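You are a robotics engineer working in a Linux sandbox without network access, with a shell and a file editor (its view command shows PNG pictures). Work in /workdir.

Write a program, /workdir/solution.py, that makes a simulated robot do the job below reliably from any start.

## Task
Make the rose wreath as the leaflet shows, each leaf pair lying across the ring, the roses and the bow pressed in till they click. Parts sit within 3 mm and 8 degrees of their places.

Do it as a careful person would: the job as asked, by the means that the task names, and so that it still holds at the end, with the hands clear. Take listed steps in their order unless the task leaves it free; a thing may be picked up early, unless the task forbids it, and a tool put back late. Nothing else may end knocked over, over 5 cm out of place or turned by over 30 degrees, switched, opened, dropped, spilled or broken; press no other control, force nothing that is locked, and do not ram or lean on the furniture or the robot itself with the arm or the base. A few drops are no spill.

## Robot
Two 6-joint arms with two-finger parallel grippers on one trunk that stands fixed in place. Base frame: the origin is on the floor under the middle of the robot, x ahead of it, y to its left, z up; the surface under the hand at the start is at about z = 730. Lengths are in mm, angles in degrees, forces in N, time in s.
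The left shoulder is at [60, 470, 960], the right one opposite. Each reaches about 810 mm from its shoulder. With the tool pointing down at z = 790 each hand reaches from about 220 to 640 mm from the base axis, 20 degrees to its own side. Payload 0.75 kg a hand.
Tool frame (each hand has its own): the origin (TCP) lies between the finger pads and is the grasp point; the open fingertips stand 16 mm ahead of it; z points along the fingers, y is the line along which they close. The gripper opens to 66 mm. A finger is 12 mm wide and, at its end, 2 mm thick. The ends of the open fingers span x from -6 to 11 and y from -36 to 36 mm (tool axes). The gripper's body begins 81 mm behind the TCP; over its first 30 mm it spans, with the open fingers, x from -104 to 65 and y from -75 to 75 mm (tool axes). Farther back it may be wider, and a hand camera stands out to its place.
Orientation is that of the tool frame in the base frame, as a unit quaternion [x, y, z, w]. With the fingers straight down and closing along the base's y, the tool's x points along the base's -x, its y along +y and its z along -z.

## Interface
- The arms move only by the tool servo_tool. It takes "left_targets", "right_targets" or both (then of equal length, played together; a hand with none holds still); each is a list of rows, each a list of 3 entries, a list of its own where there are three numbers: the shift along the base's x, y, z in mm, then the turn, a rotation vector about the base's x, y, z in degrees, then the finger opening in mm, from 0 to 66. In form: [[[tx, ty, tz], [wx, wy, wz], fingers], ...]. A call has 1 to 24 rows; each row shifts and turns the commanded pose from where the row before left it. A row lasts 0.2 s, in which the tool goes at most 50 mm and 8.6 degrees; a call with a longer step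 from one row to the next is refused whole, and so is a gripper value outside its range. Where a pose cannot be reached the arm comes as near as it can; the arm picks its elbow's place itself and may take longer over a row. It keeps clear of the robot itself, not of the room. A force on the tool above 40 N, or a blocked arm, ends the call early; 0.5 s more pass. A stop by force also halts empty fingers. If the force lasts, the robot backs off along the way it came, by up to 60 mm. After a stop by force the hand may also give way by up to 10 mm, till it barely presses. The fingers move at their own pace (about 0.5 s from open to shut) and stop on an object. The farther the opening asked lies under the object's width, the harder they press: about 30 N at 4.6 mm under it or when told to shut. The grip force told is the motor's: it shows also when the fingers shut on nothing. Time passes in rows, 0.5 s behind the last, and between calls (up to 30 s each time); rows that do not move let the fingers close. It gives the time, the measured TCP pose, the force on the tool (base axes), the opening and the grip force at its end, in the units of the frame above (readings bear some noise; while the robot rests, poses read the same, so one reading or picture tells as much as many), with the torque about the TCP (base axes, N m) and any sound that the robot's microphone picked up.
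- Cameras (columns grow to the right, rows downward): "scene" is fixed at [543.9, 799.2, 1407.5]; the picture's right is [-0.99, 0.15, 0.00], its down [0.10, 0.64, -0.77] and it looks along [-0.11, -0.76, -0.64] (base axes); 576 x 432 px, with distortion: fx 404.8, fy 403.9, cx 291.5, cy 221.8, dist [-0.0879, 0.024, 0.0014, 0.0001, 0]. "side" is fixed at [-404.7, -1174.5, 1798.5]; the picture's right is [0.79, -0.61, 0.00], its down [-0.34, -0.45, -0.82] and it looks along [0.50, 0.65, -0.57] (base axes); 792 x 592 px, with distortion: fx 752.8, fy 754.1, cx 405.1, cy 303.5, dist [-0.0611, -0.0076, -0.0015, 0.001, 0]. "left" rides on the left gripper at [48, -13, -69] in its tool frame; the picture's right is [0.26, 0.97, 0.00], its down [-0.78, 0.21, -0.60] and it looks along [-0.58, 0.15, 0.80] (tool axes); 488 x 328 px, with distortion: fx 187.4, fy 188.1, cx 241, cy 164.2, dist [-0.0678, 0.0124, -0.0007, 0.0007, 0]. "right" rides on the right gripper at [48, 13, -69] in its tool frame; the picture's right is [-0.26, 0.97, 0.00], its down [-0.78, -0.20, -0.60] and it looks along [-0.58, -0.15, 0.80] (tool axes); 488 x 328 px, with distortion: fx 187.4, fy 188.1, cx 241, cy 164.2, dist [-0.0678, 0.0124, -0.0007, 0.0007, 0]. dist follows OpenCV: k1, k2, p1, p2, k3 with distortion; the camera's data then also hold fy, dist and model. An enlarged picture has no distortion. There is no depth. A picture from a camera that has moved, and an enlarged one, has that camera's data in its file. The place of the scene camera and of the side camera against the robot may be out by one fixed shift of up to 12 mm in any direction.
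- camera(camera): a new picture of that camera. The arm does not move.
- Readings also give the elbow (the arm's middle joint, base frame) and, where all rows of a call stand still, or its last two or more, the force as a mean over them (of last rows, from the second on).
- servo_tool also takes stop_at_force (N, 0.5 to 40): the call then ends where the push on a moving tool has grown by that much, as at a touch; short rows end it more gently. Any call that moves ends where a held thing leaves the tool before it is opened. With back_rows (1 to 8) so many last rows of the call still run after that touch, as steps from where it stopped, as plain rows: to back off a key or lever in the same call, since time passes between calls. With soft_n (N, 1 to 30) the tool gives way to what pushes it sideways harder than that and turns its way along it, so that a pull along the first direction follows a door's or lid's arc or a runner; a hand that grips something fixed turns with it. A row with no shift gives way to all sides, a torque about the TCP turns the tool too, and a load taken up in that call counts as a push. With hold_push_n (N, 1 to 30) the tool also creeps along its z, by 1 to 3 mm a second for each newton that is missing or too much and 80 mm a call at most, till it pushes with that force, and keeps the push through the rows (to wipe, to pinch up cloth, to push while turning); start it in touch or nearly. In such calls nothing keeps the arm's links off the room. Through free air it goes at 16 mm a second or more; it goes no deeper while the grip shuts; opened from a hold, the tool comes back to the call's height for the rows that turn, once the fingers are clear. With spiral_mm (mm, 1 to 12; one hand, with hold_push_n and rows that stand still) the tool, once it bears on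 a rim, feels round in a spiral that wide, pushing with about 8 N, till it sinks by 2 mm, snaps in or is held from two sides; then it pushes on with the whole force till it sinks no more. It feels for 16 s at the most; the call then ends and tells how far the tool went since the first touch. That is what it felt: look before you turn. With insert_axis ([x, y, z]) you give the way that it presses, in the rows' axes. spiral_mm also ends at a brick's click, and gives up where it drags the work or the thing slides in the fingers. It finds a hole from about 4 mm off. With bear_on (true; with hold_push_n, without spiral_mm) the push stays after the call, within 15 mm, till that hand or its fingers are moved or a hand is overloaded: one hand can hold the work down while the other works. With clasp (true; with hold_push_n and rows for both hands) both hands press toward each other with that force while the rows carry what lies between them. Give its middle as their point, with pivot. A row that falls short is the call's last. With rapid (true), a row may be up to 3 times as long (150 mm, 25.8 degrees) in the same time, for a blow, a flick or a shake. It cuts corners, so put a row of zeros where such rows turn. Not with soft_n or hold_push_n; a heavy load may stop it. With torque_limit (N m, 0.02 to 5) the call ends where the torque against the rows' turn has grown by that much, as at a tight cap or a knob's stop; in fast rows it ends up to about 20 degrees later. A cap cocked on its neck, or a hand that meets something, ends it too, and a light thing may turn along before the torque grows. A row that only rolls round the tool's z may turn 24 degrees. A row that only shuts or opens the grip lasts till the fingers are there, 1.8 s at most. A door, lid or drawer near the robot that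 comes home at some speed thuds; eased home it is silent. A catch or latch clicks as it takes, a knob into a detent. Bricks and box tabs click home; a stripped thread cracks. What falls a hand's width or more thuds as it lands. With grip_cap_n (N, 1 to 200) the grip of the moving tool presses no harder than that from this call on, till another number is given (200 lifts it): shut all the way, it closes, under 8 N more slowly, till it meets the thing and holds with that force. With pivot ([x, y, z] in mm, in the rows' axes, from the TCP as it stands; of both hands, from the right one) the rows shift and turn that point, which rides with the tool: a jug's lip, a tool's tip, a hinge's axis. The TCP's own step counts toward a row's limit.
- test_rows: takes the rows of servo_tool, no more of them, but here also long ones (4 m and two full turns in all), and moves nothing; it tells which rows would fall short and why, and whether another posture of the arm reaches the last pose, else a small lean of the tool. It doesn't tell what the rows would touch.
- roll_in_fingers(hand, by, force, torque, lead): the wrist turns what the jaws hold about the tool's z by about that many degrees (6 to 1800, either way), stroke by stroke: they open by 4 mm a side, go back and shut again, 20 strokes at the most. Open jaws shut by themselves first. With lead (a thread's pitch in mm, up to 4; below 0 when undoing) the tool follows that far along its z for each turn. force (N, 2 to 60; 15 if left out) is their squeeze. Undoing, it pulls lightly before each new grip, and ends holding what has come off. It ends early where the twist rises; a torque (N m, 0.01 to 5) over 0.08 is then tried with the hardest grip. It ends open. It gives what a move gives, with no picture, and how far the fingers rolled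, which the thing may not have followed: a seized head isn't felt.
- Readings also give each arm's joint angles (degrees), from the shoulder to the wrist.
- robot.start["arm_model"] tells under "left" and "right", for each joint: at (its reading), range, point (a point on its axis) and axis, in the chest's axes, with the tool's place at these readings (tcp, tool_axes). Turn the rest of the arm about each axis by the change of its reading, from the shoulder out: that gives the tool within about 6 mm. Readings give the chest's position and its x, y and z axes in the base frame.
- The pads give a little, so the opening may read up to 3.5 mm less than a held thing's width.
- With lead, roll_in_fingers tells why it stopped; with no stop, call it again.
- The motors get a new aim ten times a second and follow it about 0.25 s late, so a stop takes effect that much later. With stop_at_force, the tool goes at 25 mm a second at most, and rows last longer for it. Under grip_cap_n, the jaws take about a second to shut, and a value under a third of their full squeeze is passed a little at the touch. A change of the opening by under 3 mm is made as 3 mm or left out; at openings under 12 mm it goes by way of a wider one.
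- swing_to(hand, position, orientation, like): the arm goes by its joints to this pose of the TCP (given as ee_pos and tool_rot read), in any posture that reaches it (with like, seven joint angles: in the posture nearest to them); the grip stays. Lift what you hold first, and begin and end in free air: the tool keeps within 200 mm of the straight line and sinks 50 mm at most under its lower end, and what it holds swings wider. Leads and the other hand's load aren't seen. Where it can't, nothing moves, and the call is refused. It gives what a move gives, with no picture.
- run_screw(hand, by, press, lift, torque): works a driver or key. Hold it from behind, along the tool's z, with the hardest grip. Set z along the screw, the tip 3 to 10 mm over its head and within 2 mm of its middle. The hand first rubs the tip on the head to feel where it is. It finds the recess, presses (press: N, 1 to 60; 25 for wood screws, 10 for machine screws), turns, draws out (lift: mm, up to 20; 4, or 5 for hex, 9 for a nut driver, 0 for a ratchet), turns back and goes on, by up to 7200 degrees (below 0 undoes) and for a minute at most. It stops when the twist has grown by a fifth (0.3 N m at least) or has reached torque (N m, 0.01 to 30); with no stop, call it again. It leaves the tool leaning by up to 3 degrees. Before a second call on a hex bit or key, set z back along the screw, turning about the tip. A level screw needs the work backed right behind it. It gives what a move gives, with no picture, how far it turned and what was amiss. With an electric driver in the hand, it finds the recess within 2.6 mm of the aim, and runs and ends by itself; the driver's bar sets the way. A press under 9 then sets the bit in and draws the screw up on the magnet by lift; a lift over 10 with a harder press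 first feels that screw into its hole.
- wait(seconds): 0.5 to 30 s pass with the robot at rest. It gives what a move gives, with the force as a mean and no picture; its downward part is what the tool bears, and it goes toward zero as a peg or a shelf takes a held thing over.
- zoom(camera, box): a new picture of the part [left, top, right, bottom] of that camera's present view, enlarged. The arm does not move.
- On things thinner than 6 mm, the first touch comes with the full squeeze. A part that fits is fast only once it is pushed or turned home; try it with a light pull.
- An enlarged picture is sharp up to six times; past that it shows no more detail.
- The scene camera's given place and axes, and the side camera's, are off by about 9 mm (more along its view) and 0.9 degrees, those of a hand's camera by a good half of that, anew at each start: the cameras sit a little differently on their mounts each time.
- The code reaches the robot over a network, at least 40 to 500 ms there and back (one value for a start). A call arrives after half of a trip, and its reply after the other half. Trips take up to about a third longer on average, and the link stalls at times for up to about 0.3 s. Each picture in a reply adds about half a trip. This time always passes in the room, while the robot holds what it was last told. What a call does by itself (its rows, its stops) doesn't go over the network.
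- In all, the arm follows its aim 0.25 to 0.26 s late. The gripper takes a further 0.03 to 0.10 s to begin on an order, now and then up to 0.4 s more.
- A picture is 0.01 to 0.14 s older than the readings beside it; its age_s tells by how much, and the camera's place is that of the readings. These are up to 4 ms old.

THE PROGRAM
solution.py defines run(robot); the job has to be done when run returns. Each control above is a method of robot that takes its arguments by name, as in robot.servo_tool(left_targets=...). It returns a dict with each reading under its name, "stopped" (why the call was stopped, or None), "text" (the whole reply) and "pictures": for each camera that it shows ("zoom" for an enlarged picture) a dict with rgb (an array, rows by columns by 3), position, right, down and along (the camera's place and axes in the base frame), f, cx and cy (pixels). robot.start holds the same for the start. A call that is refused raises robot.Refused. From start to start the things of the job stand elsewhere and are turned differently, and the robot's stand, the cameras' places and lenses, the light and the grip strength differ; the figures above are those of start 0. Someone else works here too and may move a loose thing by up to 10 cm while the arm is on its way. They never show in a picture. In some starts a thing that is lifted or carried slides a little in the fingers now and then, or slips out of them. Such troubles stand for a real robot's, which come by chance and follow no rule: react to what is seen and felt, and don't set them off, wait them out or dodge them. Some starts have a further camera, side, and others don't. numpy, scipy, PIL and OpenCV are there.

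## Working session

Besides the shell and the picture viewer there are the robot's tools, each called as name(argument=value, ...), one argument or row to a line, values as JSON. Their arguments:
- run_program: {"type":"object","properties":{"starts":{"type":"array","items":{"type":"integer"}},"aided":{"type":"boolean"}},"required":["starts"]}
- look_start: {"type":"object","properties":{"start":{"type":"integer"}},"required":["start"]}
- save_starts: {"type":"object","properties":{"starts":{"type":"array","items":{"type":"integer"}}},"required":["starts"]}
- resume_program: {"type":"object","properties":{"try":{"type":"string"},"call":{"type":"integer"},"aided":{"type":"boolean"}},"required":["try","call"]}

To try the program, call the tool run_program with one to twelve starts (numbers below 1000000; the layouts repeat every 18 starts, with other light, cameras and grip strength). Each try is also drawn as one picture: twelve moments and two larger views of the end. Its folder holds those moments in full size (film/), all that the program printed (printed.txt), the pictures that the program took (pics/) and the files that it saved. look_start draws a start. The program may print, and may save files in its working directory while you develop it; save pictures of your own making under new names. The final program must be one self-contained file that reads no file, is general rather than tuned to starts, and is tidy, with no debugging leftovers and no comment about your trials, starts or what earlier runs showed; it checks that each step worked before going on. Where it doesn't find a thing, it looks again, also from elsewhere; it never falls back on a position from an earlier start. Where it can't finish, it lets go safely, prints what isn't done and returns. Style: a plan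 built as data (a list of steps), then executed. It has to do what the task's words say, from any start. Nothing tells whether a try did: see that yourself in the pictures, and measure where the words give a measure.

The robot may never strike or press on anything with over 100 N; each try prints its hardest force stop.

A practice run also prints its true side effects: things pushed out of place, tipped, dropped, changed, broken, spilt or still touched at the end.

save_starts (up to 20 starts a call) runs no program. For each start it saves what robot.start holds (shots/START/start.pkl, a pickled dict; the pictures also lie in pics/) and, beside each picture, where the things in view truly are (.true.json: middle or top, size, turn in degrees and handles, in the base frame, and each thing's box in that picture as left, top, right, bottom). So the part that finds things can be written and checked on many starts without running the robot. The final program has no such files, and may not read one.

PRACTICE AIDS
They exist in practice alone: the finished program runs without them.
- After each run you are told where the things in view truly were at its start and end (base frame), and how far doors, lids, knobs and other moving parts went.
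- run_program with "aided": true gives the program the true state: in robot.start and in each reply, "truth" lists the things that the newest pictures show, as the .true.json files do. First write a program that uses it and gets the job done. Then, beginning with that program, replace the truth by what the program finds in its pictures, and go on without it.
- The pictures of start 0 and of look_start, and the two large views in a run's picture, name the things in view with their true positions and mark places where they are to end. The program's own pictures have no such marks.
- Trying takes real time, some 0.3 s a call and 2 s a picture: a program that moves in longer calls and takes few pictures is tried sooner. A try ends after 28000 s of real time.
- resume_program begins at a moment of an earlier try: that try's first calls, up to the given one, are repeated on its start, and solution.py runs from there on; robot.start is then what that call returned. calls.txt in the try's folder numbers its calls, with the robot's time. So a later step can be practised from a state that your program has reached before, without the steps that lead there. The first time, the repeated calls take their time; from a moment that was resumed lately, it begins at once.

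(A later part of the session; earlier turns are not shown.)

run_program(
  starts=[1017,1018,1019,1020,1021,1022,1023,1024,1025,1026,1027,1028],
)

```text
start 1017: the program ran to its end; ended at 1603 s after 841 calls; force stops 0; side effects: none; picture: runs/044_start1017/film.png
truly, at the start (base frame, mm): leaf pair middle [598.0, -254.0, 752.0], turned -174.0 degrees; leaf pair middle [411.0, -225.0, 755.0], turned -90.0 degrees; leaf pair middle [324.0, -206.0, 752.0], turned 89.0 degrees; leaf pair middle [558.0, -341.0, 752.0], turned -65.0 degrees; leaf pair middle [349.0, -340.0, 755.0], turned -90.0 degrees; leaf pair middle [425.0, -375.0, 745.0], turned 34.0 degrees; leaf pair middle [500.0, -280.0, 752.0], turned 83.0 degrees; ribbon bow middle [417.0, 181.0, 747.0], turned 104.0 degrees; pink rose middle [364.0, 354.0, 759.0], turned -90.0 degrees; red rose middle [405.0, 439.0, 750.0], turned -73.0 degrees; pink rose middle [528.0, 417.0, 750.0], turned 9.0 degrees; pink rose middle [364.0, 274.0, 759.0], turned -90.0 degrees; red rose middle [449.0, 274.0, 759.0], turned -90.0 degrees; pink rose middle [534.0, 274.0, 759.0], turned -90.0 degrees; wreath ring middle [483.0, 0.0, 744.0], turned -90.0 degrees; wreath project board middle [464.0, 0.0, 741.0], turned -90.0 degrees
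truly, at the end (base frame, mm): leaf pair middle [380.0, 45.0, 755.0], turned 154.0 degrees; leaf pair middle [570.0, -2.0, 755.0], turned 0.0 degrees; leaf pair middle [450.0, 98.0, 755.0], turned -78.0 degrees; leaf pair middle [445.0, -97.0, 755.0], turned 76.0 degrees; leaf pair middle [378.0, -42.0, 755.0], turned -155.0 degrees; leaf pair middle [533.0, 76.0, 755.0], turned -129.0 degrees; leaf pair middle [530.0, -80.0, 755.0], turned -54.0 degrees; ribbon bow middle [355.0, 2.0, 757.0], turned -90.0 degrees; pink rose middle [409.0, 79.0, 759.0], turned 6.0 degrees; red rose middle [490.0, -98.0, 759.0], turned -26.0 degrees; pink rose middle [559.0, -45.0, 759.0], turned 20.0 degrees; pink rose middle [405.0, -77.0, 759.0], turned 100.0 degrees; red rose middle [494.0, 96.0, 759.0], turned -77.0 degrees; pink rose middle [561.0, 41.0, 759.0], turned -42.0 degrees
clear the view
find the ring
calibrate the right arm
calibrate the left arm
set leaf pair 1 of 7
set leaf pair 2 of 7
set leaf pair 3 of 7
set leaf pair 4 of 7
set leaf pair 5 of 7
set leaf pair 6 of 7
set leaf pair 7 of 7
check the wreath after the leaf pair
set pink rose 1 of 4
set pink rose 2 of 4
set pink rose 3 of 4
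set pink rose 4 of 4
set red rose 1 of 2
set red rose 2 of 2
set bow 1 of 1
check the wreath after the bow
take the hands clear
the wreath is made

start 1018: the program ran to its end; ended at 1758 s after 929 calls; force stops 0; side effects: none; picture: runs/044_start1018/film.png
truly, at the start (base frame, mm): leaf pair middle [383.0, -322.0, 752.0], turned -87.0 degrees; leaf pair middle [461.0, -275.0, 755.0], turned -90.0 degrees; leaf pair middle [624.0, -415.0, 752.0], turned 86.0 degrees; leaf pair middle [669.0, -302.0, 752.0], turned 178.0 degrees; leaf pair middle [401.0, -431.0, 752.0], turned 82.0 degrees; leaf pair middle [487.0, -447.0, 752.0], turned -62.0 degrees; leaf pair middle [573.0, -397.0, 752.0], turned -105.0 degrees; ribbon bow middle [411.0, 114.0, 751.0], turned -60.0 degrees; pink rose middle [414.0, 304.0, 759.0], turned -90.0 degrees; red rose middle [415.0, 392.0, 750.0], turned -176.0 degrees; pink rose middle [584.0, 304.0, 759.0], turned -90.0 degrees; pink rose middle [564.0, 395.0, 750.0], turned -135.0 degrees; red rose middle [487.0, 261.0, 756.0], turned -46.0 degrees; pink rose middle [623.0, 230.0, 756.0], turned 28.0 degrees; wreath ring middle [533.0, -50.0, 744.0], turned -90.0 degrees; wreath project board middle [514.0, -50.0, 741.0], turned -90.0 degrees
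truly, at the end (base frame, mm): leaf pair middle [619.0, -50.0, 755.0], turned 1.0 degrees; leaf pair middle [497.0, 48.0, 755.0], turned 105.0 degrees; leaf pair middle [497.0, -147.0, 755.0], turned 76.0 degrees; leaf pair middle [581.0, -127.0, 755.0], turned 126.0 degrees; leaf pair middle [582.0, 29.0, 755.0], turned 50.0 degrees; leaf pair middle [429.0, -93.0, 755.0], turned -155.0 degrees; leaf pair middle [429.0, -6.0, 755.0], turned 157.0 degrees; ribbon bow middle [405.0, -48.0, 757.0], turned -91.0 degrees; pink rose middle [609.0, -6.0, 759.0], turned 145.0 degrees; red rose middle [541.0, -147.0, 759.0], turned -126.0 degrees; pink rose middle [457.0, -127.0, 759.0], turned -60.0 degrees; pink rose middle [609.0, -93.0, 759.0], turned -92.0 degrees; red rose middle [542.0, 49.0, 759.0], turned 8.0 degrees; pink rose middle [458.0, 29.0, 759.0], turned -13.0 degrees
clear the view
find the ring
calibrate the right arm
calibrate the left arm
set leaf pair 1 of 7
set leaf pair 2 of 7
set leaf pair 3 of 7
set leaf pair 4 of 7
set leaf pair 5 of 7
set leaf pair 6 of 7
set leaf pair 7 of 7
check the wreath after the leaf pair
set pink rose 1 of 4
set pink rose 2 of 4
set pink rose 3 of 4
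set pink rose 4 of 4
set red rose 1 of 2
set red rose 2 of 2
  setback: the red rose got away from the closing fingers
set bow 1 of 1
check the wreath after the bow
take the hands clear
the wreath is made

start 1019: the program ran to its end; ended at 3866 s after 2350 calls; force stops 0; side effects: none; picture: runs/044_start1019/film.png
truly, at the start (base frame, mm): leaf pair middle [286.0, -242.0, 752.0], turned 161.0 degrees; leaf pair middle [361.0, -175.0, 755.0], turned -90.0 degrees; leaf pair middle [565.0, -202.0, 752.0], turned 17.0 degrees; leaf pair middle [529.0, -275.0, 752.0], turned 32.0 degrees; leaf pair middle [303.0, -322.0, 752.0], turned 67.0 degrees; leaf pair middle [361.0, -290.0, 755.0], turned -90.0 degrees; leaf pair middle [433.0, -326.0, 752.0], turned 174.0 degrees; ribbon bow middle [349.0, 234.0, 753.0], turned -88.0 degrees; pink rose middle [376.0, 496.0, 750.0], turned 165.0 degrees; red rose middle [399.0, 404.0, 759.0], turned -90.0 degrees; pink rose middle [542.0, 426.0, 756.0], turned -156.0 degrees; pink rose middle [314.0, 324.0, 759.0], turned -90.0 degrees; red rose middle [514.0, 500.0, 750.0], turned 28.0 degrees; pink rose middle [484.0, 324.0, 759.0], turned -90.0 degrees; wreath ring middle [433.0, 50.0, 744.0], turned -90.0 degrees; wreath project board middle [414.0, 50.0, 741.0], turned -90.0 degrees
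truly, at the end (base frame, mm): leaf pair middle [471.0, -35.0, 755.0], turned 126.0 degrees; leaf pair middle [512.0, 41.0, 755.0], turned 0.0 degrees; leaf pair middle [325.0, 93.0, 755.0], turned -28.0 degrees; leaf pair middle [320.0, 7.0, 755.0], turned 22.0 degrees; leaf pair middle [395.0, 144.0, 755.0], turned -79.0 degrees; leaf pair middle [385.0, -51.0, 755.0], turned 34.0 degrees; leaf pair middle [478.0, 120.0, 755.0], turned 49.0 degrees; ribbon bow middle [346.0, 218.0, 751.0], turned -99.0 degrees; pink rose middle [355.0, 127.0, 759.0], turned -38.0 degrees; red rose middle [439.0, 141.0, 759.0], turned -117.0 degrees; pink rose middle [347.0, -29.0, 760.0], turned -2.0 degrees; pink rose middle [504.0, 85.0, 759.0], turned 174.0 degrees; red rose middle [430.0, -53.0, 760.0], turned -116.0 degrees; pink rose middle [500.0, -2.0, 759.0], turned 174.0 degrees; wreath project board middle [410.0, 46.0, 741.0], turned -90.0 degrees
clear the view
find the ring
calibrate the right arm
calibrate the left arm
set leaf pair 1 of 7
set leaf pair 2 of 7
set leaf pair 3 of 7
set leaf pair 4 of 7
set leaf pair 5 of 7
set leaf pair 6 of 7
  setback: the left arm did not get there: stopped in row 15 (left hand): the arm was blocked (hand on the other arm); the commanded pose is now the measured one
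set leaf pair 7 of 7
check the wreath after the leaf pair
set pink rose 1 of 4
set pink rose 2 of 4
  setback: the hole is not where it was
set pink rose 3 of 4
  setback: the right hand stays 31 mm off its aim
  setback: the right hand stays 33 mm off its aim
  setback: the right hand stays 33 mm off its aim
  setback: the right hand stays 33 mm off its aim
  setback: the right hand stays 36 mm off its aim
  setback: the right hand stays 34 mm off its aim
  setback: the right hand stays 31 mm off its aim
  setback: the right hand stays 31 mm off its aim
set pink rose 4 of 4
  setback: the hole is not where it was
  setback: the hole is not where it was
set red rose 1 of 2
  setback: the right hand stays 47 mm off its aim
  setback: the right arm did not get there: it fell short
  setback: the right arm did not get there: it fell short
  a view is left out: the right arm did not get there: it fell short
  setback: the red rose is not in hole 11
  setback: the red rose is not in hole 11
set red rose 2 of 2
  setback: the hole is not where it was
  setback: the right hand stays 19 mm off its aim
  a view is left out: the right arm did not get there: it fell short
  setback: the red rose is not in hole 11
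  setback: the red rose is not in hole 11
  setback: the right hand stays 44 mm off its aim
  setback: the right hand stays 21 mm off its aim
  setback: the right hand stays 18 mm off its aim
  setback: the red rose is not in hole 11
  setback: the right hand stays 18 mm off its aim
  setback: the red rose is not in hole 11
  setback: the right hand stays 17 mm off its aim
  setback: the right hand stays 37 mm off its aim
not done: set red rose 2 of 2; set bow 1 of 1; check the wreath after the bow; take the hands clear

start 1020: the program ran to its end; ended at 1576 s after 841 calls; force stops 0; side effects: none; picture: runs/044_start1020/film.png
truly, at the start (base frame, mm): leaf pair middle [366.0, -252.0, 752.0], turned 139.0 degrees; leaf pair middle [609.0, -390.0, 752.0], turned -77.0 degrees; leaf pair middle [653.0, -292.0, 752.0], turned -65.0 degrees; leaf pair middle [463.0, -302.0, 749.0], turned 61.0 degrees; leaf pair middle [399.0, -390.0, 755.0], turned -90.0 degrees; leaf pair middle [504.0, -491.0, 746.0], turned 170.0 degrees; leaf pair middle [539.0, -366.0, 752.0], turned 44.0 degrees; ribbon bow middle [511.0, 135.0, 747.0], turned -46.0 degrees; pink rose middle [414.0, 304.0, 759.0], turned -90.0 degrees; red rose middle [499.0, 304.0, 759.0], turned -90.0 degrees; pink rose middle [465.0, 396.0, 750.0], turned 5.0 degrees; pink rose middle [414.0, 224.0, 759.0], turned -90.0 degrees; red rose middle [499.0, 224.0, 759.0], turned -90.0 degrees; pink rose middle [621.0, 235.0, 756.0], turned 129.0 degrees; wreath ring middle [533.0, -50.0, 744.0], turned -90.0 degrees; wreath project board middle [514.0, -50.0, 741.0], turned -90.0 degrees
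truly, at the end (base frame, mm): leaf pair middle [617.0, -53.0, 755.0], turned -2.0 degrees; leaf pair middle [492.0, -147.0, 755.0], turned 73.0 degrees; leaf pair middle [577.0, -130.0, 755.0], turned -51.0 degrees; leaf pair middle [498.0, 48.0, 755.0], turned 102.0 degrees; leaf pair middle [425.0, -91.0, 755.0], turned -155.0 degrees; leaf pair middle [581.0, 27.0, 755.0], turned -133.0 degrees; leaf pair middle [428.0, -4.0, 755.0], turned 155.0 degrees; ribbon bow middle [402.0, -47.0, 757.0], turned -92.0 degrees; pink rose middle [607.0, -9.0, 759.0], turned 143.0 degrees; red rose middle [537.0, -148.0, 759.0], turned 24.0 degrees; pink rose middle [605.0, -96.0, 759.0], turned 152.0 degrees; pink rose middle [451.0, -126.0, 759.0], turned 155.0 degrees; red rose middle [542.0, 47.0, 759.0], turned 10.0 degrees; pink rose middle [456.0, 31.0, 759.0], turned 77.0 degrees
clear the view
find the ring
calibrate the right arm
calibrate the left arm
set leaf pair 1 of 7
set leaf pair 2 of 7
set leaf pair 3 of 7
set leaf pair 4 of 7
set leaf pair 5 of 7
set leaf pair 6 of 7
set leaf pair 7 of 7
check the wreath after the leaf pair
set pink rose 1 of 4
set pink rose 2 of 4
set pink rose 3 of 4
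set pink rose 4 of 4
set red rose 1 of 2
set red rose 2 of 2
set bow 1 of 1
check the wreath after the bow
take the hands clear
the wreath is made

start 1021: the program ran to its end; ended at 1545 s after 936 calls; force stops 0; side effects: none; picture: runs/044_start1021/film.png
truly, at the start (base frame, mm): leaf pair middle [295.0, -274.0, 746.0], turned -89.0 degrees; leaf pair middle [429.0, -198.0, 748.0], turned 119.0 degrees; leaf pair middle [473.0, -225.0, 755.0], turned -90.0 degrees; leaf pair middle [573.0, -220.0, 745.0], turned 67.0 degrees; leaf pair middle [349.0, -340.0, 755.0], turned -90.0 degrees; leaf pair middle [411.0, -340.0, 755.0], turned -90.0 degrees; leaf pair middle [516.0, -388.0, 752.0], turned 29.0 degrees; ribbon bow middle [343.0, 174.0, 753.0], turned -173.0 degrees; pink rose middle [585.0, 420.0, 750.0], turned 133.0 degrees; red rose middle [510.0, 438.0, 750.0], turned 41.0 degrees; pink rose middle [423.0, 415.0, 750.0], turned 178.0 degrees; pink rose middle [345.0, 309.0, 756.0], turned -12.0 degrees; red rose middle [563.0, 307.0, 756.0], turned -154.0 degrees; pink rose middle [347.0, 415.0, 750.0], turned -86.0 degrees; wreath ring middle [483.0, 0.0, 744.0], turned -90.0 degrees; wreath project board middle [464.0, 0.0, 741.0], turned -90.0 degrees
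truly, at the end (base frame, mm): leaf pair middle [527.0, -80.0, 755.0], turned 125.0 degrees; leaf pair middle [455.0, 101.0, 755.0], turned 100.0 degrees; leaf pair middle [570.0, -5.0, 755.0], turned 179.0 degrees; leaf pair middle [441.0, -93.0, 755.0], turned 72.0 degrees; leaf pair middle [378.0, -35.0, 755.0], turned 24.0 degrees; leaf pair middle [384.0, 52.0, 755.0], turned 153.0 degrees; leaf pair middle [538.0, 76.0, 755.0], turned -131.0 degrees; ribbon bow middle [356.0, 11.0, 757.0], turned -95.0 degrees; pink rose middle [414.0, 85.0, 759.0], turned -10.0 degrees; red rose middle [485.0, -96.0, 759.0], turned 85.0 degrees; pink rose middle [564.0, 39.0, 759.0], turned -18.0 degrees; pink rose middle [557.0, -48.0, 759.0], turned -76.0 degrees; red rose middle [499.0, 98.0, 759.0], turned 107.0 degrees; pink rose middle [403.0, -71.0, 759.0], turned -5.0 degrees
clear the view
find the ring
calibrate the right arm
calibrate the left arm
set leaf pair 1 of 7
set leaf pair 2 of 7
set leaf pair 3 of 7
set leaf pair 4 of 7
set leaf pair 5 of 7
set leaf pair 6 of 7
set leaf pair 7 of 7
  setback: the leaf pair could not be brought to its place: out of reach
check the wreath after the leaf pair
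set pink rose 1 of 4
  setback: there is no pink rose where one was expected
set pink rose 2 of 4
set pink rose 3 of 4
set pink rose 4 of 4
set red rose 1 of 2
set red rose 2 of 2
set bow 1 of 1
check the wreath after the bow
take the hands clear
the wreath is made

start 1022: the program ran to its end; ended at 2336 s after 1395 calls; force stops 0; side effects: none; picture: runs/044_start1022/film.png
truly, at the start (base frame, mm): leaf pair middle [362.0, -158.0, 744.0], turned -111.0 degrees; leaf pair middle [461.0, -175.0, 755.0], turned -90.0 degrees; leaf pair middle [391.0, -341.0, 752.0], turned -124.0 degrees; leaf pair middle [649.0, -243.0, 752.0], turned 115.0 degrees; leaf pair middle [573.0, -281.0, 752.0], turned 62.0 degrees; leaf pair middle [461.0, -290.0, 755.0], turned -90.0 degrees; leaf pair middle [505.0, -389.0, 746.0], turned -6.0 degrees; ribbon bow middle [538.0, 240.0, 747.0], turned -134.0 degrees; pink rose middle [414.0, 404.0, 759.0], turned -90.0 degrees; red rose middle [579.0, 496.0, 750.0], turned -45.0 degrees; pink rose middle [644.0, 385.0, 756.0], turned -64.0 degrees; pink rose middle [414.0, 324.0, 759.0], turned -90.0 degrees; red rose middle [556.0, 369.0, 756.0], turned -89.0 degrees; pink rose middle [481.0, 499.0, 750.0], turned 31.0 degrees; wreath ring middle [533.0, 50.0, 744.0], turned -90.0 degrees; wreath project board middle [514.0, 50.0, 741.0], turned -90.0 degrees
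truly, at the end (base frame, mm): leaf pair middle [498.0, -47.0, 755.0], turned 78.0 degrees; leaf pair middle [583.0, -28.0, 755.0], turned -50.0 degrees; leaf pair middle [620.0, 51.0, 755.0], turned 179.0 degrees; leaf pair middle [429.0, 93.0, 755.0], turned -22.0 degrees; leaf pair middle [430.0, 6.0, 755.0], turned 30.0 degrees; leaf pair middle [582.0, 129.0, 756.0], turned -133.0 degrees; leaf pair middle [497.0, 148.0, 755.0], turned 103.0 degrees; ribbon bow middle [590.0, 165.0, 761.0], turned 176.0 degrees; pink rose middle [458.0, 128.0, 759.0], turned -26.0 degrees; red rose middle [543.0, -48.0, 759.0], turned -57.0 degrees; pink rose middle [458.0, -29.0, 759.0], turned -131.0 degrees; pink rose middle [610.0, 94.0, 759.0], turned -47.0 degrees; red rose middle [542.0, 148.0, 759.0], turned -22.0 degrees; pink rose middle [611.0, 8.0, 759.0], turned 19.0 degrees
clear the view
find the ring
calibrate the right arm
calibrate the left arm
  setback: the left camera does not make out the ring's eyelets
set leaf pair 1 of 7
set leaf pair 2 of 7
set leaf pair 3 of 7
  setback: the leaf pair sits too far askew in the fingers
set leaf pair 4 of 7
set leaf pair 5 of 7
set leaf pair 6 of 7
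set leaf pair 7 of 7
check the wreath after the leaf pair
set pink rose 1 of 4
set pink rose 2 of 4
set pink rose 3 of 4
set pink rose 4 of 4
set red rose 1 of 2
set red rose 2 of 2
set bow 1 of 1
  setback: the hole is not where it was
  setback: the hole is not where it was
  setback: the bow is not in the fingers as it should be
  setback: the hole is not where it was
  setback: there is no bow where one was expected
  setback: there is no bow where one was expected
  setback: there is no bow where one was expected
  setback: there is no bow where one was expected
  setback: there is no bow where one was expected
  setback: there is no bow where one was expected
  setback: there is no bow where one was expected
  setback: there is no bow where one was expected
not done: set bow 1 of 1; check the wreath after the bow; take the hands clear

start 1023: the program ran to its end; ended at 2076 s after 1108 calls; force stops 0; side effects: none; picture: runs/044_start1023/film.png
truly, at the start (base frame, mm): leaf pair middle [324.0, -483.0, 752.0], turned -15.0 degrees; leaf pair middle [291.0, -395.0, 746.0], turned 83.0 degrees; leaf pair middle [472.0, -308.0, 755.0], turned 93.0 degrees; leaf pair middle [574.0, -345.0, 752.0], turned -39.0 degrees; leaf pair middle [370.0, -538.0, 746.0], turned -11.0 degrees; leaf pair middle [405.0, -361.0, 752.0], turned -95.0 degrees; leaf pair middle [539.0, -452.0, 752.0], turned -135.0 degrees; ribbon bow middle [322.0, 80.0, 749.0], turned -39.0 degrees; pink rose middle [364.0, 254.0, 759.0], turned -90.0 degrees; red rose middle [607.0, 361.0, 750.0], turned -64.0 degrees; pink rose middle [481.0, 318.0, 750.0], turned 21.0 degrees; pink rose middle [573.0, 270.0, 756.0], turned 131.0 degrees; red rose middle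 [449.0, 174.0, 759.0], turned -90.0 degrees; pink rose middle [534.0, 174.0, 759.0], turned -90.0 degrees; wreath ring middle [483.0, -100.0, 744.0], turned -90.0 degrees; wreath project board middle [464.0, -100.0, 741.0], turned -90.0 degrees
truly, at the end (base frame, mm): leaf pair middle [444.0, -197.0, 755.0], turned -104.0 degrees; leaf pair middle [529.0, -178.0, 755.0], turned 129.0 degrees; leaf pair middle [530.0, -22.0, 756.0], turned 51.0 degrees; leaf pair middle [567.0, -100.0, 755.0], turned 0.0 degrees; leaf pair middle [377.0, -143.0, 755.0], turned 25.0 degrees; leaf pair middle [445.0, -2.0, 756.0], turned -78.0 degrees; leaf pair middle [378.0, -56.0, 755.0], turned -27.0 degrees; ribbon bow middle [353.0, -99.0, 757.0], turned -91.0 degrees; pink rose middle [557.0, -57.0, 759.0], turned 138.0 degrees; red rose middle [489.0, -198.0, 759.0], turned -11.0 degrees; pink rose middle [405.0, -177.0, 759.0], turned 26.0 degrees; pink rose middle [556.0, -144.0, 759.0], turned 147.0 degrees; red rose middle [491.0, -3.0, 759.0], turned -8.0 degrees; pink rose middle [406.0, -22.0, 759.0], turned -58.0 degrees; wreath ring middle [481.0, -100.0, 744.0], turned -90.0 degrees; wreath project board middle [464.0, -100.0, 741.0], turned -90.0 degrees
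clear the view
find the ring
calibrate the right arm
calibrate the left arm
set leaf pair 1 of 7
set leaf pair 2 of 7
set leaf pair 3 of 7
set leaf pair 4 of 7
set leaf pair 5 of 7
set leaf pair 6 of 7
set leaf pair 7 of 7
check the wreath after the leaf pair
set pink rose 1 of 4
set pink rose 2 of 4
set pink rose 3 of 4
set pink rose 4 of 4
  setback: the pink rose is no longer where it was seen
  setback: the pink rose could not be brought to its place: out of reach
set red rose 1 of 2
set red rose 2 of 2
set bow 1 of 1
check the wreath after the bow
take the hands clear
the wreath is made

start 1024: the program ran to its end; ended at 1681 s after 1013 calls; force stops 0; side effects: none; picture: runs/044_start1024/film.png
truly, at the start (base frame, mm): leaf pair middle [355.0, -274.0, 752.0], turned 93.0 degrees; leaf pair middle [461.0, -175.0, 755.0], turned -90.0 degrees; leaf pair middle [548.0, -148.0, 752.0], turned -66.0 degrees; leaf pair middle [620.0, -293.0, 752.0], turned -60.0 degrees; leaf pair middle [399.0, -290.0, 755.0], turned -90.0 degrees; leaf pair middle [461.0, -290.0, 755.0], turned -90.0 degrees; leaf pair middle [553.0, -389.0, 746.0], turned -30.0 degrees; ribbon bow middle [464.0, 231.0, 747.0], turned -81.0 degrees; pink rose middle [414.0, 404.0, 759.0], turned -90.0 degrees; red rose middle [499.0, 404.0, 759.0], turned -90.0 degrees; pink rose middle [637.0, 433.0, 756.0], turned -41.0 degrees; pink rose middle [414.0, 324.0, 759.0], turned -90.0 degrees; red rose middle [542.0, 497.0, 750.0], turned -76.0 degrees; pink rose middle [416.0, 492.0, 750.0], turned -56.0 degrees; wreath ring middle [533.0, 50.0, 744.0], turned -90.0 degrees; wreath project board middle [514.0, 50.0, 741.0], turned -90.0 degrees
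truly, at the end (base frame, mm): leaf pair middle [616.0, 55.0, 755.0], turned -179.0 degrees; leaf pair middle [582.0, -25.0, 755.0], turned -45.0 degrees; leaf pair middle [426.0, 90.0, 755.0], turned -22.0 degrees; leaf pair middle [429.0, 4.0, 755.0], turned 31.0 degrees; leaf pair middle [575.0, 131.0, 755.0], turned -129.0 degrees; leaf pair middle [499.0, -48.0, 755.0], turned 78.0 degrees; leaf pair middle [490.0, 147.0, 755.0], turned -77.0 degrees; ribbon bow middle [403.0, 46.0, 757.0], turned -88.0 degrees; pink rose middle [459.0, -30.0, 759.0], turned -1.0 degrees; red rose middle [535.0, 149.0, 759.0], turned 60.0 degrees; pink rose middle [451.0, 126.0, 759.0], turned 56.0 degrees; pink rose middle [605.0, 98.0, 759.0], turned 58.0 degrees; red rose middle [543.0, -47.0, 759.0], turned -93.0 degrees; pink rose middle [609.0, 11.0, 759.0], turned -51.0 degrees
clear the view
find the ring
calibrate the right arm
calibrate the left arm
set leaf pair 1 of 7
set leaf pair 2 of 7
set leaf pair 3 of 7
set leaf pair 4 of 7
set leaf pair 5 of 7
set leaf pair 6 of 7
set leaf pair 7 of 7
check the wreath after the leaf pair
set pink rose 1 of 4
set pink rose 2 of 4
set pink rose 3 of 4
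set pink rose 4 of 4
set red rose 1 of 2
set red rose 2 of 2
set bow 1 of 1
check the wreath after the bow
take the hands clear
the wreath is made

start 1025: the program ran to its end; ended at 1670 s after 883 calls; force stops 0; side effects: none; picture: runs/044_start1025/film.png
truly, at the start (base frame, mm): leaf pair middle [314.0, -216.0, 752.0], turned 57.0 degrees; leaf pair middle [607.0, -298.0, 752.0], turned 62.0 degrees; leaf pair middle [473.0, -225.0, 755.0], turned -90.0 degrees; leaf pair middle [535.0, -225.0, 755.0], turned -90.0 degrees; leaf pair middle [403.0, -432.0, 746.0], turned -56.0 degrees; leaf pair middle [438.0, -307.0, 745.0], turned -14.0 degrees; leaf pair middle [495.0, -419.0, 739.0], turned 161.0 degrees; ribbon bow middle [365.0, 183.0, 753.0], turned -141.0 degrees; pink rose middle [364.0, 354.0, 759.0], turned -90.0 degrees; red rose middle [525.0, 424.0, 750.0], turned -63.0 degrees; pink rose middle [369.0, 448.0, 750.0], turned -35.0 degrees; pink rose middle [364.0, 274.0, 759.0], turned -90.0 degrees; red rose middle [444.0, 432.0, 750.0], turned -167.0 degrees; pink rose middle [575.0, 340.0, 756.0], turned -177.0 degrees; wreath ring middle [483.0, 0.0, 744.0], turned -90.0 degrees; wreath project board middle [464.0, 0.0, 741.0], turned -90.0 degrees
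truly, at the end (base frame, mm): leaf pair middle [529.0, -80.0, 755.0], turned -52.0 degrees; leaf pair middle [444.0, -96.0, 755.0], turned 76.0 degrees; leaf pair middle [570.0, -3.0, 755.0], turned 180.0 degrees; leaf pair middle [451.0, 99.0, 755.0], turned -79.0 degrees; leaf pair middle [535.0, 76.0, 755.0], turned 52.0 degrees; leaf pair middle [381.0, 47.0, 755.0], turned -26.0 degrees; leaf pair middle [378.0, -40.0, 755.0], turned 24.0 degrees; ribbon bow middle [356.0, 4.0, 757.0], turned -90.0 degrees; pink rose middle [411.0, 81.0, 759.0], turned -19.0 degrees; red rose middle [488.0, -98.0, 759.0], turned -150.0 degrees; pink rose middle [559.0, -46.0, 759.0], turned 28.0 degrees; pink rose middle [561.0, 41.0, 759.0], turned 87.0 degrees; red rose middle [496.0, 98.0, 759.0], turned 49.0 degrees; pink rose middle [404.0, -75.0, 759.0], turned 172.0 degrees
clear the view
find the ring
calibrate the right arm
calibrate the left arm
set leaf pair 1 of 7
set leaf pair 2 of 7
set leaf pair 3 of 7
set leaf pair 4 of 7
set leaf pair 5 of 7
set leaf pair 6 of 7
set leaf pair 7 of 7
check the wreath after the leaf pair
set pink rose 1 of 4
set pink rose 2 of 4
set pink rose 3 of 4
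set pink rose 4 of 4
set red rose 1 of 2
  setback: the red rose is no longer where it was seen
set red rose 2 of 2
set bow 1 of 1
check the wreath after the bow
take the hands clear
the wreath is made

start 1026: the program ran to its end; ended at 312 s after 190 calls; force stops 0; side effects: wreath leaves is still touched; picture: runs/044_start1026/film.png
truly, at the start (base frame, mm): leaf pair middle [381.0, -189.0, 745.0], turned 33.0 degrees; leaf pair middle [593.0, -223.0, 752.0], turned 122.0 degrees; leaf pair middle [473.0, -225.0, 755.0], turned -90.0 degrees; leaf pair middle [535.0, -225.0, 755.0], turned -90.0 degrees; leaf pair middle [378.0, -376.0, 752.0], turned 96.0 degrees; leaf pair middle [496.0, -418.0, 746.0], turned -13.0 degrees; leaf pair middle [548.0, -360.0, 752.0], turned 12.0 degrees; ribbon bow middle [541.0, 198.0, 747.0], turned 152.0 degrees; pink rose middle [364.0, 354.0, 759.0], turned -90.0 degrees; red rose middle [578.0, 372.0, 756.0], turned -16.0 degrees; pink rose middle [499.0, 443.0, 750.0], turned -116.0 degrees; pink rose middle [364.0, 274.0, 759.0], turned -90.0 degrees; red rose middle [401.0, 448.0, 750.0], turned 36.0 degrees; pink rose middle [578.0, 275.0, 756.0], turned 130.0 degrees; wreath ring middle [483.0, 0.0, 744.0], turned -90.0 degrees; wreath project board middle [464.0, 0.0, 741.0], turned -90.0 degrees
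truly, at the end (base frame, mm): leaf pair middle [533.0, -76.0, 755.0], turned -52.0 degrees; leaf pair middle [593.0, -223.0, 752.0], turned 122.0 degrees; leaf pair middle [570.0, 2.0, 755.0], turned 180.0 degrees; leaf pair middle [444.0, 95.0, 795.0], turned -83.0 degrees; leaf pair middle [378.0, -376.0, 752.0], turned 96.0 degrees; leaf pair middle [496.0, -418.0, 746.0], turned -13.0 degrees; leaf pair middle [548.0, -360.0, 752.0], turned 12.0 degrees; ribbon bow middle [541.0, 198.0, 747.0], turned 152.0 degrees; pink rose middle [364.0, 354.0, 759.0], turned -90.0 degrees; red rose middle [578.0, 372.0, 756.0], turned -16.0 degrees; pink rose middle [499.0, 443.0, 750.0], turned -116.0 degrees; pink rose middle [364.0, 274.0, 759.0], turned -90.0 degrees; red rose middle [401.0, 448.0, 750.0], turned 36.0 degrees; pink rose middle [579.0, 275.0, 756.0], turned 130.0 degrees; wreath project board middle [464.0, 0.0, 741.0], turned -90.0 degrees; wreath ring middle [484.0, 1.0, 744.0], turned -89.0 degrees
clear the view
find the ring
calibrate the right arm
calibrate the left arm
set leaf pair 1 of 7
set leaf pair 2 of 7
set leaf pair 3 of 7
  setback: the left arm did not get there: it fell short
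  setback: the left arm did not get there: it fell short
  setback: the left arm did not get there: it fell short
  setback: the left arm did not get there: it fell short
  setback: the left arm did not get there: it fell short
  setback: the left arm did not get there: it fell short
  setback: the left arm did not get there: it fell short
  setback: the left arm did not get there: it fell short
  setback: the left arm did not get there: it fell short
  setback: the left arm did not get there: it fell short
  setback: the left arm did not get there: it fell short
  setback: the left arm did not get there: it fell short
  setback: the left arm did not get there: it fell short
  setback: the left arm did not get there: it fell short
  setback: the left arm did not get there: it fell short
  setback: the left arm did not get there: it fell short
  setback: the left arm did not get there: it fell short
  setback: the left arm did not get there: it fell short
  setback: the left arm did not get there: it fell short
  setback: the left arm did not get there: it fell short
  setback: the left arm did not get there: it fell short
  setback: the left arm did not get there: it fell short
  setback: the left arm did not get there: it fell short
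  setback: the left arm did not get there: it fell short
  setback: the left arm did not get there: it fell short
not done: set leaf pair 3 of 7; set leaf pair 4 of 7; set leaf pair 5 of 7; set leaf pair 6 of 7; set leaf pair 7 of 7; check the wreath after the leaf pair; set pink rose 1 of 4; set pink rose 2 of 4; set pink rose 3 of 4; set pink rose 4 of 4; set red rose 1 of 2; set red rose 2 of 2; set bow 1 of 1; check the wreath after the bow; take the hands clear

start 1027: the program ran to its end; ended at 1671 s after 956 calls; force stops 0; side effects: none; picture: runs/044_start1027/film.png
truly, at the start (base frame, mm): leaf pair middle [298.0, -243.0, 745.0], turned -148.0 degrees; leaf pair middle [237.0, -305.0, 746.0], turned 98.0 degrees; leaf pair middle [519.0, -416.0, 752.0], turned -164.0 degrees; leaf pair middle [525.0, -331.0, 752.0], turned 146.0 degrees; leaf pair middle [429.0, -493.0, 746.0], turned 102.0 degrees; leaf pair middle [317.0, -493.0, 746.0], turned -168.0 degrees; leaf pair middle [365.0, -350.0, 752.0], turned -130.0 degrees; ribbon bow middle [280.0, 129.0, 747.0], turned -113.0 degrees; pink rose middle [305.0, 388.0, 750.0], turned 134.0 degrees; red rose middle [386.0, 368.0, 744.0], turned 24.0 degrees; pink rose middle [325.0, 269.0, 756.0], turned 44.0 degrees; pink rose middle [520.0, 391.0, 750.0], turned 93.0 degrees; red rose middle [399.0, 224.0, 759.0], turned -90.0 degrees; pink rose middle [526.0, 227.0, 756.0], turned 156.0 degrees; wreath ring middle [433.0, -50.0, 744.0], turned -90.0 degrees; wreath project board middle [414.0, -50.0, 741.0], turned -90.0 degrees
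truly, at the end (base frame, mm): leaf pair middle [480.0, 27.0, 755.0], turned 54.0 degrees; leaf pair middle [483.0, -129.0, 755.0], turned 131.0 degrees; leaf pair middle [329.0, -10.0, 755.0], turned -26.0 degrees; leaf pair middle [519.0, -50.0, 755.0], turned -179.0 degrees; leaf pair middle [399.0, -149.0, 755.0], turned -103.0 degrees; leaf pair middle [331.0, -97.0, 755.0], turned -155.0 degrees; leaf pair middle [396.0, 45.0, 755.0], turned 102.0 degrees; ribbon bow middle [306.0, -53.0, 757.0], turned -90.0 degrees; pink rose middle [356.0, 26.0, 759.0], turned 81.0 degrees; red rose middle [444.0, -149.0, 759.0], turned -87.0 degrees; pink rose middle [509.0, -7.0, 759.0], turned -83.0 degrees; pink rose middle [510.0, -94.0, 759.0], turned -152.0 degrees; red rose middle [441.0, 46.0, 759.0], turned -21.0 degrees; pink rose middle [359.0, -130.0, 759.0], turned 39.0 degrees; wreath ring middle [433.0, -51.0, 744.0], turned -89.0 degrees
clear the view
find the ring
calibrate the right arm
calibrate the left arm
set leaf pair 1 of 7
set leaf pair 2 of 7
set leaf pair 3 of 7
set leaf pair 4 of 7
  setback: the leaf pair got away from the closing fingers
set leaf pair 5 of 7
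set leaf pair 6 of 7
set leaf pair 7 of 7
check the wreath after the leaf pair
set pink rose 1 of 4
set pink rose 2 of 4
set pink rose 3 of 4
  setback: the pink rose could not be brought to its place: out of reach
set pink rose 4 of 4
  setback: the pink rose has slid in the fingers
set red rose 1 of 2
set red rose 2 of 2
set bow 1 of 1
check the wreath after the bow
take the hands clear
the wreath is made

start 1028: the program ran to its end; ended at 459 s after 230 calls; force stops 0; side effects: none; picture: runs/044_start1028/film.png
truly, at the start (base frame, mm): leaf pair middle [364.0, -293.0, 752.0], turned 84.0 degrees; leaf pair middle [461.0, -275.0, 755.0], turned -90.0 degrees; leaf pair middle [523.0, -275.0, 755.0], turned -90.0 degrees; leaf pair middle [619.0, -284.0, 752.0], turned -114.0 degrees; leaf pair middle [399.0, -390.0, 755.0], turned -90.0 degrees; leaf pair middle [436.0, -490.0, 746.0], turned -116.0 degrees; leaf pair middle [585.0, -415.0, 752.0], turned -58.0 degrees; ribbon bow middle [458.0, 132.0, 747.0], turned 44.0 degrees; pink rose middle [638.0, 391.0, 750.0], turned 140.0 degrees; red rose middle [404.0, 368.0, 750.0], turned 72.0 degrees; pink rose middle [499.0, 367.0, 750.0], turned -38.0 degrees; pink rose middle [422.0, 264.0, 756.0], turned 165.0 degrees; red rose middle [499.0, 224.0, 759.0], turned -90.0 degrees; pink rose middle [627.0, 276.0, 756.0], turned 60.0 degrees; wreath project board middle [514.0, -50.0, 741.0], turned -90.0 degrees; wreath ring middle [533.0, -50.0, 744.0], turned -90.0 degrees
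truly, at the end (base frame, mm): leaf pair middle [364.0, -293.0, 752.0], turned 84.0 degrees; leaf pair middle [458.0, -52.0, 745.0], turned -68.0 degrees; leaf pair middle [497.0, 48.0, 755.0], turned -79.0 degrees; leaf pair middle [619.0, -284.0, 752.0], turned -114.0 degrees; leaf pair middle [399.0, -390.0, 755.0], turned -90.0 degrees; leaf pair middle [436.0, -490.0, 746.0], turned -116.0 degrees; leaf pair middle [585.0, -415.0, 752.0], turned -58.0 degrees; ribbon bow middle [458.0, 132.0, 747.0], turned 44.0 degrees; pink rose middle [638.0, 391.0, 750.0], turned 140.0 degrees; red rose middle [404.0, 368.0, 750.0], turned 72.0 degrees; pink rose middle [499.0, 367.0, 750.0], turned -38.0 degrees; pink rose middle [422.0, 264.0, 756.0], turned 165.0 degrees; red rose middle [499.0, 224.0, 759.0], turned -90.0 degrees; pink rose middle [627.0, 276.0, 756.0], turned 60.0 degrees; pink t-shirt middle [826.0, -459.0, 762.0], its own corners (two of the hem, then the upper outer ends) [[905.0, -455.0, 731.0], [833.0, -463.0, 731.0], [777.0, -361.0, 731.0], [881.0, -536.0, 731.0]], the middle of its top edge [742.0, -437.0, 735.0], 21% lying open
clear the view
find the ring
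calibrate the right arm
calibrate the left arm
set leaf pair 1 of 7
set leaf pair 2 of 7
  setback: the leaf pair could not be brought to its place: out of reach
  setback: the right arm did not get there: it fell short
  setback: the right arm did not get there: it fell short
  setback: the right arm did not get there: it fell short
  setback: the right arm did not get there: it fell short
  setback: the right arm did not get there: it fell short
  setback: the right arm did not get there: it fell short
  setback: the right arm did not get there: it fell short
  setback: the right hand stays 71 mm off its aim
  setback: the right arm did not get there: it fell short
  setback: the right arm did not get there: it fell short
  setback: the right arm did not get there: it fell short
  setback: the right arm did not get there: it fell short
  setback: the right arm did not get there: it fell short
  a view is left out: the right arm did not get there: it fell short
  a view is left out: the right arm did not get there: it fell short
  setback: the right arm did not get there: it fell short
  setback: the right arm did not get there: it fell short
  setback: the right arm did not get there: it fell short
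  setback: the right arm did not get there: it fell short
  setback: the right arm did not get there: it fell short
  setback: the right arm did not get there: it fell short
  setback: the right arm did not get there: it fell short
  setback: the right arm did not get there: it fell short
  setback: the right arm did not get there: it fell short
  setback: the right arm did not get there: it fell short
  setback: the right arm did not get there: it fell short
not done: set leaf pair 2 of 7; set leaf pair 3 of 7; set leaf pair 4 of 7; set leaf pair 5 of 7; set leaf pair 6 of 7; set leaf pair 7 of 7; check the wreath after the leaf pair; set pink rose 1 of 4; set pink rose 2 of 4; set pink rose 3 of 4; set pink rose 4 of 4; set red rose 1 of 2; set red rose 2 of 2; set bow 1 of 1; check the wreath after the bow; take the hands clear
```

```bash
cd /workdir; ls runs/044_start1026 runs/044_start1026/film; ls runs/044_start1026/pics | wc -l; sed -n 125,190p runs/044_start1026/calls.txt | cut -c1-260
```

```text
runs/044_start1026:
calls.txt
film
film.png
pics
printed.txt
solution.py

runs/044_start1026/film:
00_0s.png
01_21s.png
02_45s.png
03_65s.png
04_87s.png
05_107s.png
06_131s.png
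07_157s.png
08_187s.png
09_225s.png
10_270s.png
11_312s.png
150
125 188.4 s servo_tool
126 191.2 s servo_tool
127 193.2 s servo_tool
128 194.8 s servo_tool
129 194.8 s zoom
130 200.4 s servo_tool
131 204.6 s servo_tool
132 206.1 s servo_tool
133 206.3 s zoom
134 209.7 s servo_tool
135 211.5 s servo_tool
136 211.6 s zoom
137 211.7 s zoom
138 213.4 s servo_tool
139 215.2 s servo_tool
140 215.3 s zoom
141 215.4 s zoom
142 216.9 s servo_tool
143 217.7 s servo_tool
144 219.7 s servo_tool
145 222.1 s servo_tool
146 222.2 s zoom
147 225.5 s servo_tool
148 226.9 s servo_tool
149 232.2 s servo_tool
150 232.3 s zoom
151 235.6 s servo_tool
152 235.6 s zoom
153 242.3 s servo_tool
154 244.1 s servo_tool
155 245.9 s servo_tool
156 246.0 s zoom
157 247.8 s servo_tool
158 249.2 s servo_tool
159 252.0 s servo_tool
160 254.0 s servo_tool
161 255.8 s servo_tool
162 255.9 s zoom
163 259.8 s servo_tool
164 261.2 s servo_tool
165 261.3 s zoom
166 264.4 s servo_tool
167 268.0 s servo_tool
168 270.0 s servo_tool
169 271.8 s servo_tool
170 273.5 s servo_tool
171 275.3 s servo_tool
172 277.3 s servo_tool
173 279.3 s servo_tool
174 281.4 s servo_tool
175 283.4 s servo_tool
176 285.4 s servo_tool
177 287.1 s servo_tool
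178 289.1 s servo_tool
179 291.1 s servo_tool
180 293.1 s servo_tool
181 295.1 s servo_tool
182 296.9 s servo_tool
183 298.9 s servo_tool
184 300.8 s servo_tool
185 302.6 s servo_tool
186 304.6 s servo_tool
187 306.4 s servo_tool
188 308.4 s servo_tool
189 310.4 s servo_tool
190 312.4 s servo_tool
```

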